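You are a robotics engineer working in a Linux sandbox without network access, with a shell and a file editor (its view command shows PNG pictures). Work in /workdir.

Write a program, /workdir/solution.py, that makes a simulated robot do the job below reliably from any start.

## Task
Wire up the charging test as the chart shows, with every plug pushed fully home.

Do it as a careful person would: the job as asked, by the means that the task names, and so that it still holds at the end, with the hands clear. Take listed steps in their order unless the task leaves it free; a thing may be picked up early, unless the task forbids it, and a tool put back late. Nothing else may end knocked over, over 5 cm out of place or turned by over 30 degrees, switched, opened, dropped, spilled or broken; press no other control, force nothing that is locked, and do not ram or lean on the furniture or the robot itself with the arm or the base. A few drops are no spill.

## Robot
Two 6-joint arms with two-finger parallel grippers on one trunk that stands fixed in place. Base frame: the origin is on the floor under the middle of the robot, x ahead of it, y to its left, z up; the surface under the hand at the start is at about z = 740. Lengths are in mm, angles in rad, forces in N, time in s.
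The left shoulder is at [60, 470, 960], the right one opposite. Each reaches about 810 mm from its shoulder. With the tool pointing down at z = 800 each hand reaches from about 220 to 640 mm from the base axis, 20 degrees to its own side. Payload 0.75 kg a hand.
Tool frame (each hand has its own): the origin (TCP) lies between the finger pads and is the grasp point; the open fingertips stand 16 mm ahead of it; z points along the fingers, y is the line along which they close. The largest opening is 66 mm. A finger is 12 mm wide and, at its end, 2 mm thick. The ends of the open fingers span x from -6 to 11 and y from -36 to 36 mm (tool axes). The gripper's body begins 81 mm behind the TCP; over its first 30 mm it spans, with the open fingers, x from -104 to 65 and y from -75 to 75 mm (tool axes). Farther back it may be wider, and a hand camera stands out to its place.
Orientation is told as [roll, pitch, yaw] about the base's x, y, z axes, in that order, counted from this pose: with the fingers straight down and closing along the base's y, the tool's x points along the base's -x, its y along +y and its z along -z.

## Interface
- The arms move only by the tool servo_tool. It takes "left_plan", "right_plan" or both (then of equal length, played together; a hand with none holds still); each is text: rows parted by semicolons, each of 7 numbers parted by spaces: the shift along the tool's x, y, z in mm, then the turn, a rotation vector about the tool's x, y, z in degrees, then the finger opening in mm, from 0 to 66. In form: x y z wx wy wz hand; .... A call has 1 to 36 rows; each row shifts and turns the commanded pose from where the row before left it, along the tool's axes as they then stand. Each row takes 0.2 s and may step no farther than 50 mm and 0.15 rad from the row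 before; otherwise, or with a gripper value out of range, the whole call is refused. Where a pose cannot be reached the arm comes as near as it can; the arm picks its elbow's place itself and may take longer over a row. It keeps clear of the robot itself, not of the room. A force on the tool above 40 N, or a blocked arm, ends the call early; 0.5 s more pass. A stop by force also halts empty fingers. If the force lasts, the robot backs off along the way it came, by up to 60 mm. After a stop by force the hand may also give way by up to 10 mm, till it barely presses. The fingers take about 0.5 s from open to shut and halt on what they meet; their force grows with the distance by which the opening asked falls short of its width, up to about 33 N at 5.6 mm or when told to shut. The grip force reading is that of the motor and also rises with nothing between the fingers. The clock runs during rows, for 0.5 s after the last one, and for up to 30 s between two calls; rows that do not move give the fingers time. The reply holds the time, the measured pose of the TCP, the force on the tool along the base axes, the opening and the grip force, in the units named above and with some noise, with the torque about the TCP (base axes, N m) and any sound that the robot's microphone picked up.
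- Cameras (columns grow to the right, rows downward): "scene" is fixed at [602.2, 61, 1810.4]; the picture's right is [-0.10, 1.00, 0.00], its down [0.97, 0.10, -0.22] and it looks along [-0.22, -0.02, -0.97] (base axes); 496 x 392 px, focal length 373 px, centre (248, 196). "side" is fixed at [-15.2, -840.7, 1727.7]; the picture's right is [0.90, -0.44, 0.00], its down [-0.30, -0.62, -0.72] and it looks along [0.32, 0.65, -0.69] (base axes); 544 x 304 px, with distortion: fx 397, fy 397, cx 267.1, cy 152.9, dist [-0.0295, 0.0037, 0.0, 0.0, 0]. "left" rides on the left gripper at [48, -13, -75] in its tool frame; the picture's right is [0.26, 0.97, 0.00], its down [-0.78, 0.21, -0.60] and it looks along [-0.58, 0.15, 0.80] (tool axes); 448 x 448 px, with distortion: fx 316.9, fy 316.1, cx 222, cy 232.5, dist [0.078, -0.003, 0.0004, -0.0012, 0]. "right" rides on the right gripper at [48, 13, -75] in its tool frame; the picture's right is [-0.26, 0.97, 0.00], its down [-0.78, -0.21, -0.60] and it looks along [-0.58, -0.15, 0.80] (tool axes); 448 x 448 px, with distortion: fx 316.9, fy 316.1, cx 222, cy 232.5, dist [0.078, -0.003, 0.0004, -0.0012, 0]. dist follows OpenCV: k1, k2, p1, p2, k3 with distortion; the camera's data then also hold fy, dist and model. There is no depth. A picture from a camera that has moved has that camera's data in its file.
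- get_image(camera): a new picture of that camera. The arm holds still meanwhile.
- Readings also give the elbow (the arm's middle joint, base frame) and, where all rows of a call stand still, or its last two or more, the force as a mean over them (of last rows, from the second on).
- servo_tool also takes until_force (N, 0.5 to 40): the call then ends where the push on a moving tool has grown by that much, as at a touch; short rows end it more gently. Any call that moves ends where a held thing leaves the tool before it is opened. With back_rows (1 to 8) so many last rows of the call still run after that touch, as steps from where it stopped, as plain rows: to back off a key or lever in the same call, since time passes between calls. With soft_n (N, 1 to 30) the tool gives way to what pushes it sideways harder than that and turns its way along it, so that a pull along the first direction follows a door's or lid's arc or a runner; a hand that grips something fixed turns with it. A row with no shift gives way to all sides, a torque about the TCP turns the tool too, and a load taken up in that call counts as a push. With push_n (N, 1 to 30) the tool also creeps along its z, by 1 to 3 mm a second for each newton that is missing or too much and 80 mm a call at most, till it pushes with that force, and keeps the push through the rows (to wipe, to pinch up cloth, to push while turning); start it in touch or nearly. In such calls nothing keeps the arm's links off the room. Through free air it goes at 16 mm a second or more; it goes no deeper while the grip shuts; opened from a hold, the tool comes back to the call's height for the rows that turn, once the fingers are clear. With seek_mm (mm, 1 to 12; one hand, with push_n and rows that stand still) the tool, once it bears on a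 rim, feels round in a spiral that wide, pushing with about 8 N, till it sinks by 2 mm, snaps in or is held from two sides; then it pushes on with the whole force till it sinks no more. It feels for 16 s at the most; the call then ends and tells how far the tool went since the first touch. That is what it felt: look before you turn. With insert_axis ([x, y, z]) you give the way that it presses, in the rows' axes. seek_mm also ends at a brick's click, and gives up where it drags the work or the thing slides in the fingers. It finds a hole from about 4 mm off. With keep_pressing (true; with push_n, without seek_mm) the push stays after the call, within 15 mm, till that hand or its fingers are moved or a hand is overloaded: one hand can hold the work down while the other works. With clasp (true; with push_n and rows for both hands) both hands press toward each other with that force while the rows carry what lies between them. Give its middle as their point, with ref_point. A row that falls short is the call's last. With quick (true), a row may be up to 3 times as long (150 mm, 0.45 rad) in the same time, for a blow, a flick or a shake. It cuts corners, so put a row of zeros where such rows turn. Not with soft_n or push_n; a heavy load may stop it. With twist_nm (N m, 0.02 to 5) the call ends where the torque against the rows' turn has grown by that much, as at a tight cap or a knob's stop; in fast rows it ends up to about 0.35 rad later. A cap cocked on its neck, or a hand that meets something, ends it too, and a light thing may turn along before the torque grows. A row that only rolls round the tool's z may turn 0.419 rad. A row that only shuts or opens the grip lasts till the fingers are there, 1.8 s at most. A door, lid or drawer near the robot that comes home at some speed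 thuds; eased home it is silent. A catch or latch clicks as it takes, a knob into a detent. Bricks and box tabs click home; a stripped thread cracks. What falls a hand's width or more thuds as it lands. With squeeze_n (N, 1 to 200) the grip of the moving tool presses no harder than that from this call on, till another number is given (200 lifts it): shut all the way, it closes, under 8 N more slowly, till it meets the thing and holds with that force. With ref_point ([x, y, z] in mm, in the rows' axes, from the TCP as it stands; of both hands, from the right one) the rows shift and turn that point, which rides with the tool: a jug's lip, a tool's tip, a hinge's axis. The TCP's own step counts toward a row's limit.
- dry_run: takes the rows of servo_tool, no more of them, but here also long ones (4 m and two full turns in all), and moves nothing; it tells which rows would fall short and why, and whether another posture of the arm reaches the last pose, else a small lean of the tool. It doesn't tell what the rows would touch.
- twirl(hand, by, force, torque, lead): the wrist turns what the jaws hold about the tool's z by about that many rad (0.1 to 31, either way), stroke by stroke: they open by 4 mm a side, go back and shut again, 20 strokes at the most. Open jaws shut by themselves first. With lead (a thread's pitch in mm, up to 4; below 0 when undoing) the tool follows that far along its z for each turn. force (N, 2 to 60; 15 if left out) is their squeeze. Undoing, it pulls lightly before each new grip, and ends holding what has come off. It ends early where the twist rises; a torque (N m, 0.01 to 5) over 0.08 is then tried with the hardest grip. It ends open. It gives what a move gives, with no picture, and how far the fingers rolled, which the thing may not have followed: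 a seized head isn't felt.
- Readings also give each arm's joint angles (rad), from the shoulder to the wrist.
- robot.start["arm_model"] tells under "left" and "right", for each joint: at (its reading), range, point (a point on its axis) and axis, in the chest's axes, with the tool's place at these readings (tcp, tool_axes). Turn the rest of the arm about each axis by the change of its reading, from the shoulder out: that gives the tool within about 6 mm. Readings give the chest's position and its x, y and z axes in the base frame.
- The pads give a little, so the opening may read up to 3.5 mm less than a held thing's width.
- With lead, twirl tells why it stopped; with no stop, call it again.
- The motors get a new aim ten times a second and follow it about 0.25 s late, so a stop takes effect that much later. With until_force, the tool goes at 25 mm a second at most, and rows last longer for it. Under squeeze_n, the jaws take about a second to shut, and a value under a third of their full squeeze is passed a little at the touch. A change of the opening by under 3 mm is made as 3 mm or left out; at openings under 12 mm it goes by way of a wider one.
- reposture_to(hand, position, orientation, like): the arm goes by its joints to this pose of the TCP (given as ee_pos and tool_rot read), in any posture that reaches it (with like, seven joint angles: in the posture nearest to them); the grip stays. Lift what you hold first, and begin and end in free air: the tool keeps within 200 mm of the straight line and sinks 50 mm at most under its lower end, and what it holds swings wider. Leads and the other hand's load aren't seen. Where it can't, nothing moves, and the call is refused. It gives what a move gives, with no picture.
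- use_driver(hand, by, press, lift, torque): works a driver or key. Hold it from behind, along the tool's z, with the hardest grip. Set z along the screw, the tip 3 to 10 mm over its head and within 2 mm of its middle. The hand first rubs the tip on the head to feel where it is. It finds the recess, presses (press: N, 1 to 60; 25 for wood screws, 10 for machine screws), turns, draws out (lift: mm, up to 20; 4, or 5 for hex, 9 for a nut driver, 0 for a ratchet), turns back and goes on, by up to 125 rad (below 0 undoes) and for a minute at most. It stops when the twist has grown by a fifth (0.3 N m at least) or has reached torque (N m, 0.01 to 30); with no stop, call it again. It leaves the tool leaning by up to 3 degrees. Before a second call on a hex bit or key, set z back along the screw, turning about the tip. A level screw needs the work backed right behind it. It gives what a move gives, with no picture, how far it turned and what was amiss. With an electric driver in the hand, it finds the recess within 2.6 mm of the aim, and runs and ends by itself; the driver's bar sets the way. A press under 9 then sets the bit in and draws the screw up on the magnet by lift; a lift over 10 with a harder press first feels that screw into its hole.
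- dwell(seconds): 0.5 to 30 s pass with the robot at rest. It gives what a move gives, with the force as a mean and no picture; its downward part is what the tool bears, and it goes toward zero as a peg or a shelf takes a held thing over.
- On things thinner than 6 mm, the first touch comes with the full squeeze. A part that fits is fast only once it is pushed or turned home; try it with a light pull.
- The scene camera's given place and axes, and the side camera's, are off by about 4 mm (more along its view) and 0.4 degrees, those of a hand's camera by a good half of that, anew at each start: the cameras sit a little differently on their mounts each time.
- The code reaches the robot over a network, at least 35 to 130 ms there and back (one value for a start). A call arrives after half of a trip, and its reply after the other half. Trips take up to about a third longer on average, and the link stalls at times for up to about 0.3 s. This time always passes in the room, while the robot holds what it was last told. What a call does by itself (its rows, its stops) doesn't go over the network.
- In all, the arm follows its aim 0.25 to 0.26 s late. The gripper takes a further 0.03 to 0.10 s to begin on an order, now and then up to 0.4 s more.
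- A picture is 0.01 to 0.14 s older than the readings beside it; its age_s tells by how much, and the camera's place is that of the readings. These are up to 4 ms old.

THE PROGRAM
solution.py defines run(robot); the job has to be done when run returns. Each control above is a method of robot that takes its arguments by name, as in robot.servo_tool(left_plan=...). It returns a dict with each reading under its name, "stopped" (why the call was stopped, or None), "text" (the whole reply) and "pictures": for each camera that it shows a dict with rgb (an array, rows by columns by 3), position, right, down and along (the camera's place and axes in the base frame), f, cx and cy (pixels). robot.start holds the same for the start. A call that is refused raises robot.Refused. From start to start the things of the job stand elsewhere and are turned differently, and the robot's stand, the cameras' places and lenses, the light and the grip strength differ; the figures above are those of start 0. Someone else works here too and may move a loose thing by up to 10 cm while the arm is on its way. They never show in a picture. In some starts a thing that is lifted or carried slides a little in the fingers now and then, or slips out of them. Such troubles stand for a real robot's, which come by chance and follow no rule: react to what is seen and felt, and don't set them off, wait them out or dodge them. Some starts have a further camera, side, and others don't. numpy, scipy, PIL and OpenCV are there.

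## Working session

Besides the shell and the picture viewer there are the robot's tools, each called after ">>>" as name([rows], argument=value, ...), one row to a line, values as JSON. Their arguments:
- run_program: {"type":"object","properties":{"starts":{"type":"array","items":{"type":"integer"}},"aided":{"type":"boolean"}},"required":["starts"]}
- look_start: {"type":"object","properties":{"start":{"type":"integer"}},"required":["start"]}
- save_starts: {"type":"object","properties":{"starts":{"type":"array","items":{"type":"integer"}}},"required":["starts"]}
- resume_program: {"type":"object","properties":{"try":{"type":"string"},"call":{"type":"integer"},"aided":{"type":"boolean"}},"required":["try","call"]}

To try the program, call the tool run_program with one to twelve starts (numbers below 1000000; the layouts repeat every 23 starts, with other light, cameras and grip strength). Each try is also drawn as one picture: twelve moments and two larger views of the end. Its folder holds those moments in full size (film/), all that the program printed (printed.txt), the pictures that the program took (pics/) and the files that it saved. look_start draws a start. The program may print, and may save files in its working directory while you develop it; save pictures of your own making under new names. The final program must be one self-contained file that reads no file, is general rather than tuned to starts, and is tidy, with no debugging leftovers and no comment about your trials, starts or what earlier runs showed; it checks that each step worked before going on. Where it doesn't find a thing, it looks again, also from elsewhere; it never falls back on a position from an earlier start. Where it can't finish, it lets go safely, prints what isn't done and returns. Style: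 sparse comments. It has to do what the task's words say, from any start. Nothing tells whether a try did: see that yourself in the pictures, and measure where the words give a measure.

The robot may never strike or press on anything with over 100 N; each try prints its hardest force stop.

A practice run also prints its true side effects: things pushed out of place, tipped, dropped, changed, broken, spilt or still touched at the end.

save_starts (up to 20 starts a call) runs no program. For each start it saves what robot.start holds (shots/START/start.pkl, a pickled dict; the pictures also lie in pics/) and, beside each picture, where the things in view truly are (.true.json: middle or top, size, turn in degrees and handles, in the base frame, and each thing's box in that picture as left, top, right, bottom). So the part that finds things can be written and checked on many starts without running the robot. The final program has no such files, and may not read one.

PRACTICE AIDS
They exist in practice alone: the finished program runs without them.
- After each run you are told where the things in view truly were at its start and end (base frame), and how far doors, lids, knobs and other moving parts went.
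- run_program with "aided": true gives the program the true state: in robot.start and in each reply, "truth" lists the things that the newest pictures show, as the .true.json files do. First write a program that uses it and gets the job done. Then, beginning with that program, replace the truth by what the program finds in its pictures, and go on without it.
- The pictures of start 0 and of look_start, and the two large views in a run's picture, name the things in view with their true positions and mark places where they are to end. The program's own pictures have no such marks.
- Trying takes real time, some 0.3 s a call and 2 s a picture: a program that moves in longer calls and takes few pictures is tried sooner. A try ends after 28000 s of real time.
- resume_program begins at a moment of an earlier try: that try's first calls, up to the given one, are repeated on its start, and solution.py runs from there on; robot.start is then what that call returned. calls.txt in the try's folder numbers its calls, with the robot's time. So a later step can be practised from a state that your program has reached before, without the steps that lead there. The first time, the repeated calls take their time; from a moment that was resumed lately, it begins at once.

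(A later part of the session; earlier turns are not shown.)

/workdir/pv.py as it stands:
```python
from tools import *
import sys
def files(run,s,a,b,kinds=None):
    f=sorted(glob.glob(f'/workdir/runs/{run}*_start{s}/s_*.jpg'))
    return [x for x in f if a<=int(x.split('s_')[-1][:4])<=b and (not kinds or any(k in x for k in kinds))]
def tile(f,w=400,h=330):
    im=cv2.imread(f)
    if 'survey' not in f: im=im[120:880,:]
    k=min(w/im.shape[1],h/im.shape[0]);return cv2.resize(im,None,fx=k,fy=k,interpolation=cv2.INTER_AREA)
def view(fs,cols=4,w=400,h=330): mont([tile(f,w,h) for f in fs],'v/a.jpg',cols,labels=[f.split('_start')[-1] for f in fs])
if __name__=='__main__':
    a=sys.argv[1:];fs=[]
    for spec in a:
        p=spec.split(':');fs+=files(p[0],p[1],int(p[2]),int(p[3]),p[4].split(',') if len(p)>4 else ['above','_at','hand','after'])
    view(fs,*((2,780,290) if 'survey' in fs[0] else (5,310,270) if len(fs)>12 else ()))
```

```bash
cd /workdir; for s in 22 17 13; do echo == $s; grep "RESULT\|skip\|pull\|mode\|inserted\|hand\|wide \|REPLY" runs/026_start$s/say.txt | sed "s/  */ /g;s/'//g" | cut -c1-170; done; python3 pv.py 026:13:170:210 026:22:120:160
```

```text
== 22
[37] mode 0
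[37] pick right wide [ -64.22 -297.06 4.24] -10 (40, 0, -2, 7, 0) mess 0.0 cost 0.0 out [0. 0. 0.] [ 0.66 0.19 2.18 -1.1 0.58 1.72]
[48] hand 0.83 [-0.3 -0.01 0.69 -1.2 -0.21 1.26] w 16.0
[54] RESULT -190 100 0 0 hang [ -46. -21.15 -284. ] (yaw, -165, tilt, 10) lies [-186. -99.15 3. ] (yaw, -62, tilt, 90)
[59] RESULT -190 100 30 0 hang [ -41. -6.15 -306. ] (yaw, -173, tilt, 5) lies [-189. -91.15 3. ] (yaw, -61, tilt, 90)
[64] RESULT -190 100 30 0.4 hang [ -42.47 -2.47 -307. ] (yaw, 163, tilt, 4) lies [-188. -87.15 3. ] (yaw, -64, tilt, 90)
[69] RESULT -190 100 30 -0.4 hang [ -41.13 0.5 -306. ] (yaw, -152, tilt, 5) lies [-191. -88.15 3. ] (yaw, -67, tilt, 90)
[74] RESULT -130 120 30 0 hang [ -57. 3.85 -307. ] (yaw, -176, tilt, 3) lies [-139. -101.15 3. ] (yaw, -42, tilt, 90)
[79] RESULT -130 120 30 0.4 hang [ -47.71 -0.35 -307. ] (yaw, 161, tilt, 4) lies [-135. -100.15 3. ] (yaw, -38, tilt, 90)
[79] skip -130 120 30 -0.4 -0.5834106877878302
[84] RESULT -190 40 0 0 hang [ -49. -17.15 -284. ] (yaw, -174, tilt, 9) lies [-183. -34.15 3. ] (yaw, -81, tilt, 90)
[89] RESULT -190 10 0 0 hang [ -55. -2.15 -285. ] (yaw, -180, tilt, 7) lies [-184. 4.85 4. ] (yaw, -95, tilt, 87)
[94] RESULT -230 100 0 0 hang [ -51. 22.85 -287. ] (yaw, 172, tilt, 3) lies [-221. -72.15 3. ] (yaw, -90, tilt, 90)
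[99] RESULT -230 40 0 0 hang [ -54. -6.15 -285. ] (yaw, 175, tilt, 7) lies [-220. -29.15 3. ] (yaw, -103, tilt, 90)
[104] RESULT -150 30 0 0 hang [ -67. 2.85 -285. ] (yaw, 173, tilt, 5) lies [-150. -12.15 3. ] (yaw, -67, tilt, 89)
[109] RESULT -70 130 0 0 hang [ -69. 17.85 -283. ] (yaw, 170, tilt, 2) lies [ -83. -101.15 3. ] (yaw, -25, tilt, 90)
[114] RESULT -190 -20 0 0 hang [ -44. -11.15 -284. ] (yaw, 174, tilt, 9) lies [-179. 26.85 4. ] (yaw, -107, tilt, 86)
[119] RESULT -190 100 0 0 hang [ -55. 24.85 -284. ] (yaw, 166, tilt, 1) lies [-180. -68.15 3. ] (yaw, -74, tilt, 90)
[121] hand 0.96 [ 0.09 -0.22 0.33 0.49 -0.73 -0.81] w 15.8
[123] hand 0.95 [ 0.01 0.06 -0.01 0.11 0.42 -0.28] w 15.8
[130] REPLY None [heard: snap]
[130] inserted 1
[141] hand 1.00 [-0.18 -0.44 -0.03 -0.21 -0.2 -0.89] w 15.8
[142] pull 10 [ 9.68 -1.02 -0.78] [14.4 3.5 0.5] 0 15.8
[143] REPLY None [heard: pop]
[143] pull 15 [-10.19 14.59 -5.59] [ 4.5 1.9 -0.3] 1 15.8
[145] hand 0.92 [-0.05 0.21 0.22 0.08 -0.33 -0.74] w 15.8
== 17
[36] mode 1
[47] hand 0.83 [ 0.01 0.14 0.5 -0.15 -0.06 -0.21] w 11.9
[53] RESULT -190 100 0 0 hang [ -34. 10.89 -289. ] (yaw, 169, tilt, 11) lies [-177. 88.89 4. ] (yaw, 61, tilt, 90)
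[58] RESULT -190 100 30 0 hang [ -36. -2.11 -310. ] (yaw, 175, tilt, 5) lies [-184. 79.89 4. ] (yaw, 64, tilt, 90)
[63] RESULT -190 100 30 0.4 hang [ -42.14 -4.46 -310. ] (yaw, -161, tilt, 4) lies [-183. 78.89 4. ] (yaw, 65, tilt, 90)
[68] RESULT -190 100 30 -0.4 hang [ -35.54 -6.02 -310. ] (yaw, 154, tilt, 5) lies [-188. 82.89 4. ] (yaw, 69, tilt, 90)
[73] RESULT -130 120 30 0 hang [ -54. -10.11 -308. ] (yaw, 178, tilt, 3) lies [-137. 87.89 4. ] (yaw, 43, tilt, 90)
[78] RESULT -130 120 30 0.4 hang [ -46.32 -9.21 -309. ] (yaw, -159, tilt, 4) lies [-126. 89.89 4. ] (yaw, 44, tilt, 90)
[83] RESULT -130 120 30 -0.4 hang [ -34.9 -10.09 -309. ] (yaw, 154, tilt, 5) lies [-135. 89.89 4. ] (yaw, 45, tilt, 90)
[88] RESULT -190 40 0 0 hang [ -45. 9.89 -289. ] (yaw, 175, tilt, 9) lies [-183. 29.89 4. ] (yaw, 72, tilt, 90)
[93] RESULT -190 10 0 0 hang [ -54. 0.89 -286. ] (yaw, 177, tilt, 7) lies [-190. -7.11 4. ] (yaw, 91, tilt, 90)
[98] RESULT -230 100 0 0 hang [ -48. -29.11 -287. ] (yaw, -176, tilt, 4) lies [-218. 62.89 4. ] (yaw, 89, tilt, 90)
[103] RESULT -230 40 0 0 hang [ -50. 0.89 -287. ] (yaw, -179, tilt, 8) lies [-220. 23.89 4. ] (yaw, 96, tilt, 90)
[108] RESULT -150 30 0 0 hang [ -74. -7.11 -284. ] (yaw, -177, tilt, 5) lies [-159. 5.89 4. ] (yaw, 65, tilt, 90)
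[113] RESULT -70 130 0 0 hang [ -73. -29.11 -286. ] (yaw, -175, tilt, 2) lies [-84. 84.89 4. ] (yaw, 28, tilt, 90)
[118] RESULT -190 -20 0 0 hang [ -36. 14.89 -286. ] (yaw, -180, tilt, 12) lies [-177. -26.11 4. ] (yaw, 94, tilt, 90)
[123] RESULT -190 100 0 0 hang [ -52. -33.11 -287. ] (yaw, -171, tilt, 2) lies [-179. 57.89 4. ] (yaw, 74, tilt, 90)
== 13
[63] mode 2
[73] hand 0.94 [ 0.06 -0.21 0.35 0.15 -0.06 0.64] w 9.8
[79] RESULT -190 100 0 0 hang [ -39. -8.15 -285. ] (yaw, -167, tilt, 9) lies [-178. -93.15 6. ] (yaw, -64, tilt, 90)
[84] RESULT -190 100 30 0 hang [ -31. -2.15 -308. ] (yaw, -175, tilt, 6) lies [-181. -89.15 6. ] (yaw, -64, tilt, 90)
[89] RESULT -190 100 30 0.4 hang [ -31.95 0.89 -310. ] (yaw, 162, tilt, 5) lies [-177. -86.15 6. ] (yaw, -65, tilt, 90)
[94] RESULT -190 100 30 -0.4 hang [ -30.36 0.29 -312. ] (yaw, -153, tilt, 6) lies [-183. -88.15 6. ] (yaw, -67, tilt, 90)
[99] RESULT -130 120 30 0 hang [ -43. 8.85 -311. ] (yaw, -178, tilt, 3) lies [-128. -96.15 6. ] (yaw, -43, tilt, 90)
[104] RESULT -130 120 30 0.4 hang [ -33.08 11.27 -311. ] (yaw, 160, tilt, 4) lies [-118. -98.15 6. ] (yaw, -42, tilt, 90)
[109] RESULT -130 120 30 -0.4 hang [ -22.64 5.71 -314. ] (yaw, -155, tilt, 6) lies [-121. -93.15 6. ] (yaw, -44, tilt, 90)
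[114] RESULT -190 40 0 0 hang [ -31. -7.15 -293. ] (yaw, -178, tilt, 10) lies [-168. -29.15 6. ] (yaw, -80, tilt, 90)
[119] RESULT -190 10 0 0 hang [ -38. 3.85 -294. ] (yaw, 178, tilt, 8) lies [-171. 4.85 7. ] (yaw, -94, tilt, 87)
[124] RESULT -230 100 0 0 hang [ -36. 26.85 -296. ] (yaw, 172, tilt, 5) lies [-207. -69.15 6. ] (yaw, -86, tilt, 90)
[129] RESULT -230 40 0 0 hang [ -36. 0.85 -295. ] (yaw, 175, tilt, 8) lies [-207. -28.15 6. ] (yaw, -103, tilt, 90)
[134] RESULT -150 30 0 0 hang [ -59. 10.85 -293. ] (yaw, 172, tilt, 5) lies [-140. -3.15 7. ] (yaw, -87, tilt, 87)
[139] RESULT -70 130 0 0 hang [ -57. 33.85 -295. ] (yaw, 167, tilt, 1) lies [-72. -88.15 7. ] (yaw, -149, tilt, 90)
[144] RESULT -190 -20 0 0 hang [ -31. -0.15 -294. ] (yaw, 171, tilt, 9) lies [-166. 29.85 7. ] (yaw, -111, tilt, 89)
[149] RESULT -190 100 0 0 hang [ -40. 29.85 -294. ] (yaw, 166, tilt, 2) lies [-168. -61.15 6. ] (yaw, -77, tilt, 90)
[151] hand 0.94 [ 0.37 0.25 1.11 0.09 -4.06 -0.79] w 9.8
[162] hand 1.00 [-0.02 0.21 -0.32 -0.17 1.43 -0.02] w 9.8
[172] hand 1.00 [ 0.02 0. -0.16 -0.08 1.08 0.06] w 9.8
[183] hand 1.00 [-0.05 -0.22 -0.26 0.06 1.27 -0.35] w 9.8
[195] inserted 0
[196] REPLY None [heard: snap]
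[206] hand 0.33 [-0.12 0.28 -0.42 0.03 0.04 -0.4 ] w 9.8
[206] wide 0.29 [ 0.32 0.08 -0.31 -0. 1.52 0.32]
```

View /workdir/v/a.jpg

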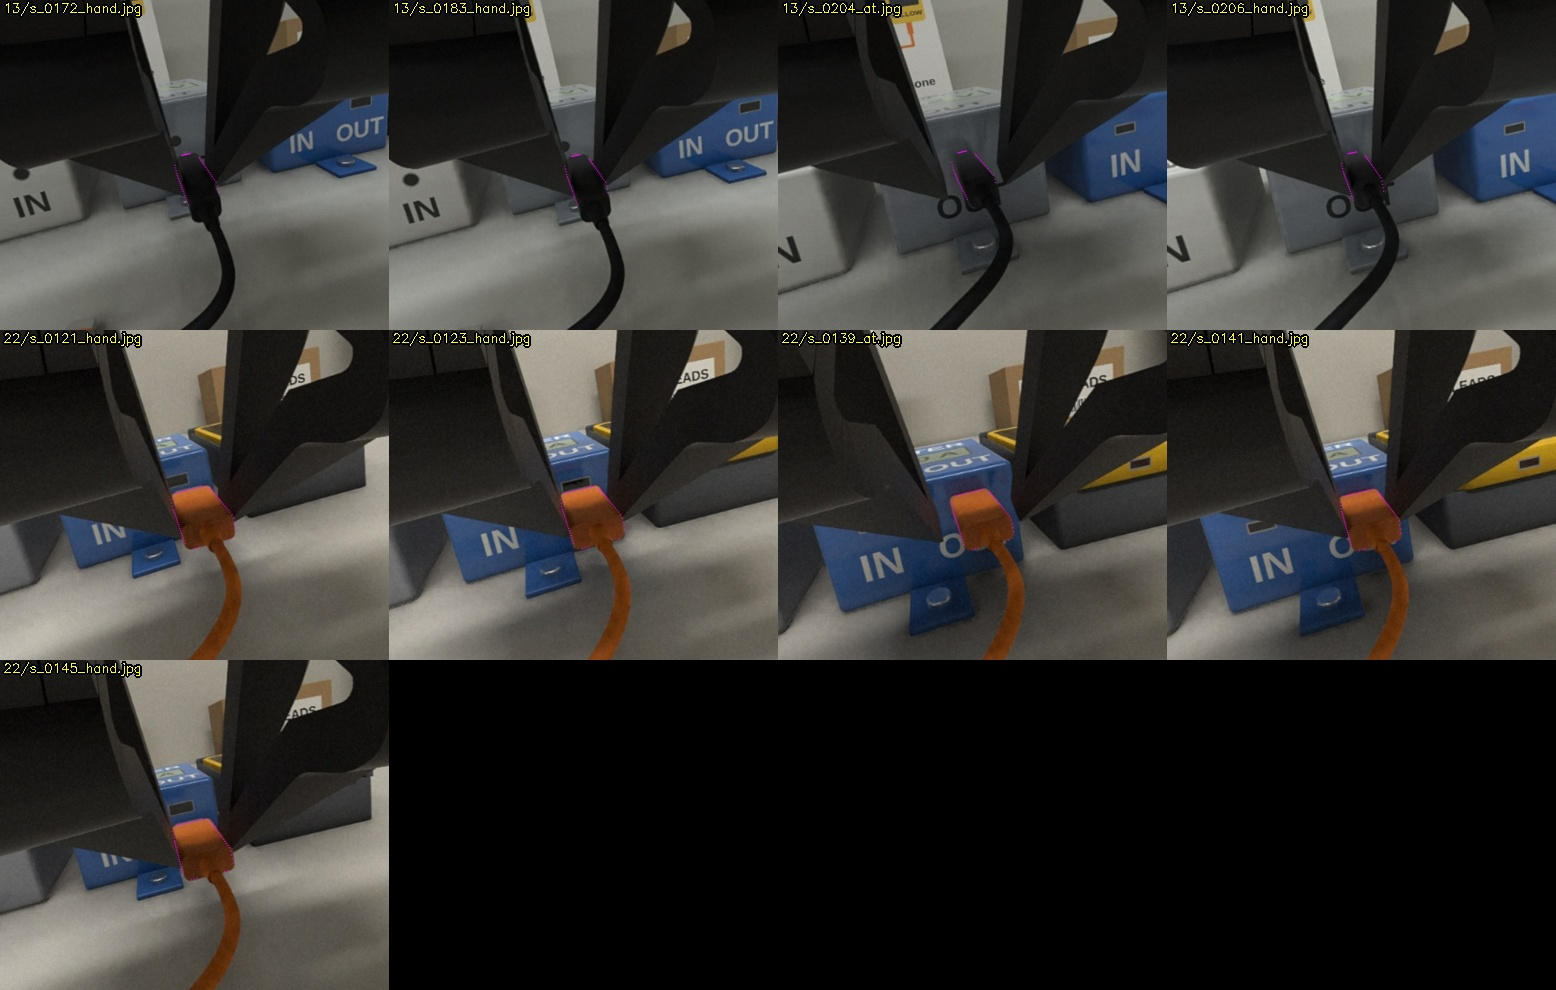

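```bash
cd /workdir; grep -h "TROUBLE" runs/01[5-8]*/say.txt | sed 's/^\[[0-9]*\] //' | sort | uniq -c | sort -rn; grep -H "slip\|thud\|left the" runs/0*/say.txt | cut -c1-200 | head; grep -H "   wide" runs/01[5-8]*/say.txt | cut -c1-120 | head -30; sed -n '/^\[183\]/,/^\[197\]/p' runs/026_start13/say.txt | cut -c1-110 | sed 's/  */ /g'
```

```text
     17 TROUBLE the plug is out of reach
     10 TROUBLE a lead is missing
      6 TROUBLE the cord from GREEN phone cannot be followed
      5 TROUBLE the plug does not lie where it was seen
      5 TROUBLE the fingers did not come down around the plug
      4 TROUBLE the plug is not between the fingers
      4 TROUBLE the plug does not go in
      4 TROUBLE another plug was pulled out
      3 TROUBLE the fingers did not shut on the plug alone
      3 TROUBLE the cord from RED phone cannot be followed
      2 TROUBLE the plug is not in METER IN
      2 TROUBLE the plug is not in HUB IN
      2 TROUBLE the plug is not home in METER OUT
      2 TROUBLE it found no way there; nothing moved
      1 TROUBLE the plug slipped out of the fingers
      1 TROUBLE the plug sits askew in the fingers
      1 TROUBLE the plug is not in YELLOW phone
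      1 TROUBLE the plug is not in SUPPLY OUT
      1 TROUBLE the plug is not in HUB 3
      1 TROUBLE the plug is not in HUB 2
      1 TROUBLE the plug is not home in YELLOW phone
      1 TROUBLE the plug is not home in METER IN
      1 TROUBLE the plug is not home in GREEN phone
      1 TROUBLE the plug is no longer there
      1 TROUBLE the plug cannot be made out in the fingers
      1 TROUBLE the cord from HUB 2 cannot be followed
runs/009_start0/say.txt:[462] REPLY stopped in row 1 (right hand): the held thing left the tool; the commanded pose is now the measured one ['stops so far: 7, the hardest at 48 N', 'stopped in row 1 (
runs/017_start13/say.txt:[342] TROUBLE the plug slipped out of the fingers
runs/016_start0/say.txt:[104]    wide 0.67 [-0.12  0.15  0.25 -0.1   0.68  0.19]
runs/016_start0/say.txt:[126]    wide 1.00 [ 1.65  1.15  0.77 -4.91  9.11  0.75]
runs/016_start0/say.txt:[179]    wide 0.56 [ 4.46  0.41  1.04  0.5  -4.77  0.87]
runs/016_start0/say.txt:[209]    wide 0.65 [ 3.49  0.29  0.82  0.38 -7.58  0.37]
runs/016_start0/say.txt:[218]    wide 1.00 [-4.35 -0.43 -0.75 -0.25  4.93 -0.97]
runs/016_start7/say.txt:[294]    wide 0.95 [-2.69 -1.06  1.36  0.19 -0.69  0.58]
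runs/017_start10/say.txt:[53]    wide 0.70 [ 5.32  0.47  0.91  0.64 -4.91  0.86]
runs/017_start10/say.txt:[62]    wide 0.59 [  4.79   0.33   1.12  -0.6  -11.1    0.02]
runs/017_start10/say.txt:[184]    wide 0.84 [ 4.15  0.33  0.82  0.68 -1.47  1.04]
runs/017_start10/say.txt:[210]    wide 0.70 [ 2.94  0.22  0.66  0.31 -3.44  0.49]
runs/017_start13/say.txt:[75]    wide 0.67 [ 4.26  0.43  0.45  0.22 -7.75  0.65]
runs/017_start13/say.txt:[377]    wide 0.63 [ 5.07  0.47  0.84  0.55 -4.77  1.01]
runs/017_start13/say.txt:[386]    wide 0.45 [ 4.36  0.34  0.76  0.31 -6.58  0.11]
runs/017_start9/say.txt:[95]    wide 0.89 [ -2.58  -0.04   3.28  -0.49 -16.46  -0.04]
runs/017_start9/say.txt:[178]    wide 0.69 [-0.49 -0.01 -0.   -0.29 -1.08 -0.25]
runs/018_start11/say.txt:[323]    wide 0.95 [ 0.55 -0.84  2.06  4.11  8.83  1.1 ]
runs/018_start3/say.txt:[885]    wide 0.90 [ 1.93  0.08  0.83 -0.17  5.76 -0.19]
runs/018_start8/say.txt:[209]    wide 0.49 [-0.25 -0.15  0.83  1.57 -0.67 -0.23]
[183] hand 1.00 [-0.05 -0.22 -0.26 0.06 1.27 -0.35] w 9.8
[185] absorb right n 242 blur 1.0 share 0.66
[188] lined [-2.41 -0.8 -0.03]
[189] touch 2.0 [-0.43 0.48 -1.84] [-8. -5.8 3.2]
[189] tap aim [ 3.59 -0.26 0.13]
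[190] press 10 [ 4.55 -0.33 -1.69] [-16.4 -3.3 5.1]
[191] press 15 [ 5.19 -0.41 -1.74] [-21. -4. 4.6]
[192] press 19 [ 5.57 -0.58 -1.74] [-25.5 -7.7 5.4]
[193] press 23 [ 6.1 -1.19 -1.72] [-28.9 -7.1 4. ]
[194] press 27 [ 6.5 -1.38 -1.62] [-30.6 -5. 2.4]
[195] press 31 [ 9.83 -1.3 0.22] [-19.5 -0.9 -2.9]
[195] inserted 0
[196] REPLY None ['heard: snap']
[204] at miss 0.4 share 0.58 [ 1.33 -0.07 0.54 -0.31 -0.29 1.64] [-0.27 -0.04 -0.25 0.22 0.07 -0.17] [0.
[205] width 9.8 11.0
[206] hand 0.33 [-0.12 0.28 -0.42 0.03 0.04 -0.4 ] w 9.8
[206] wide 0.29 [ 0.32 0.08 -0.31 -0. 1.52 0.32]
[206] Traceback (most recent call last):
 File "solution.py", line 1985, in run
 try: _run(robot)
 ~~~~^^^^^^^
 File "solution.py", line 1938, in run
 hold.look(0.7, [2, 0.5, 2])
 ~~~~~~~~~^^^^^^^^^^^^^^^^^^
 File "solution.py", line 1330, in look
 pose = self.refit(view, pose, spread(mm, degrees))
 File "solution.py", line 1350, in refit
 raise Trouble("the plug cannot be made out in the fingers")
<run_path>.Trouble: the plug cannot be made out in the fingers
```

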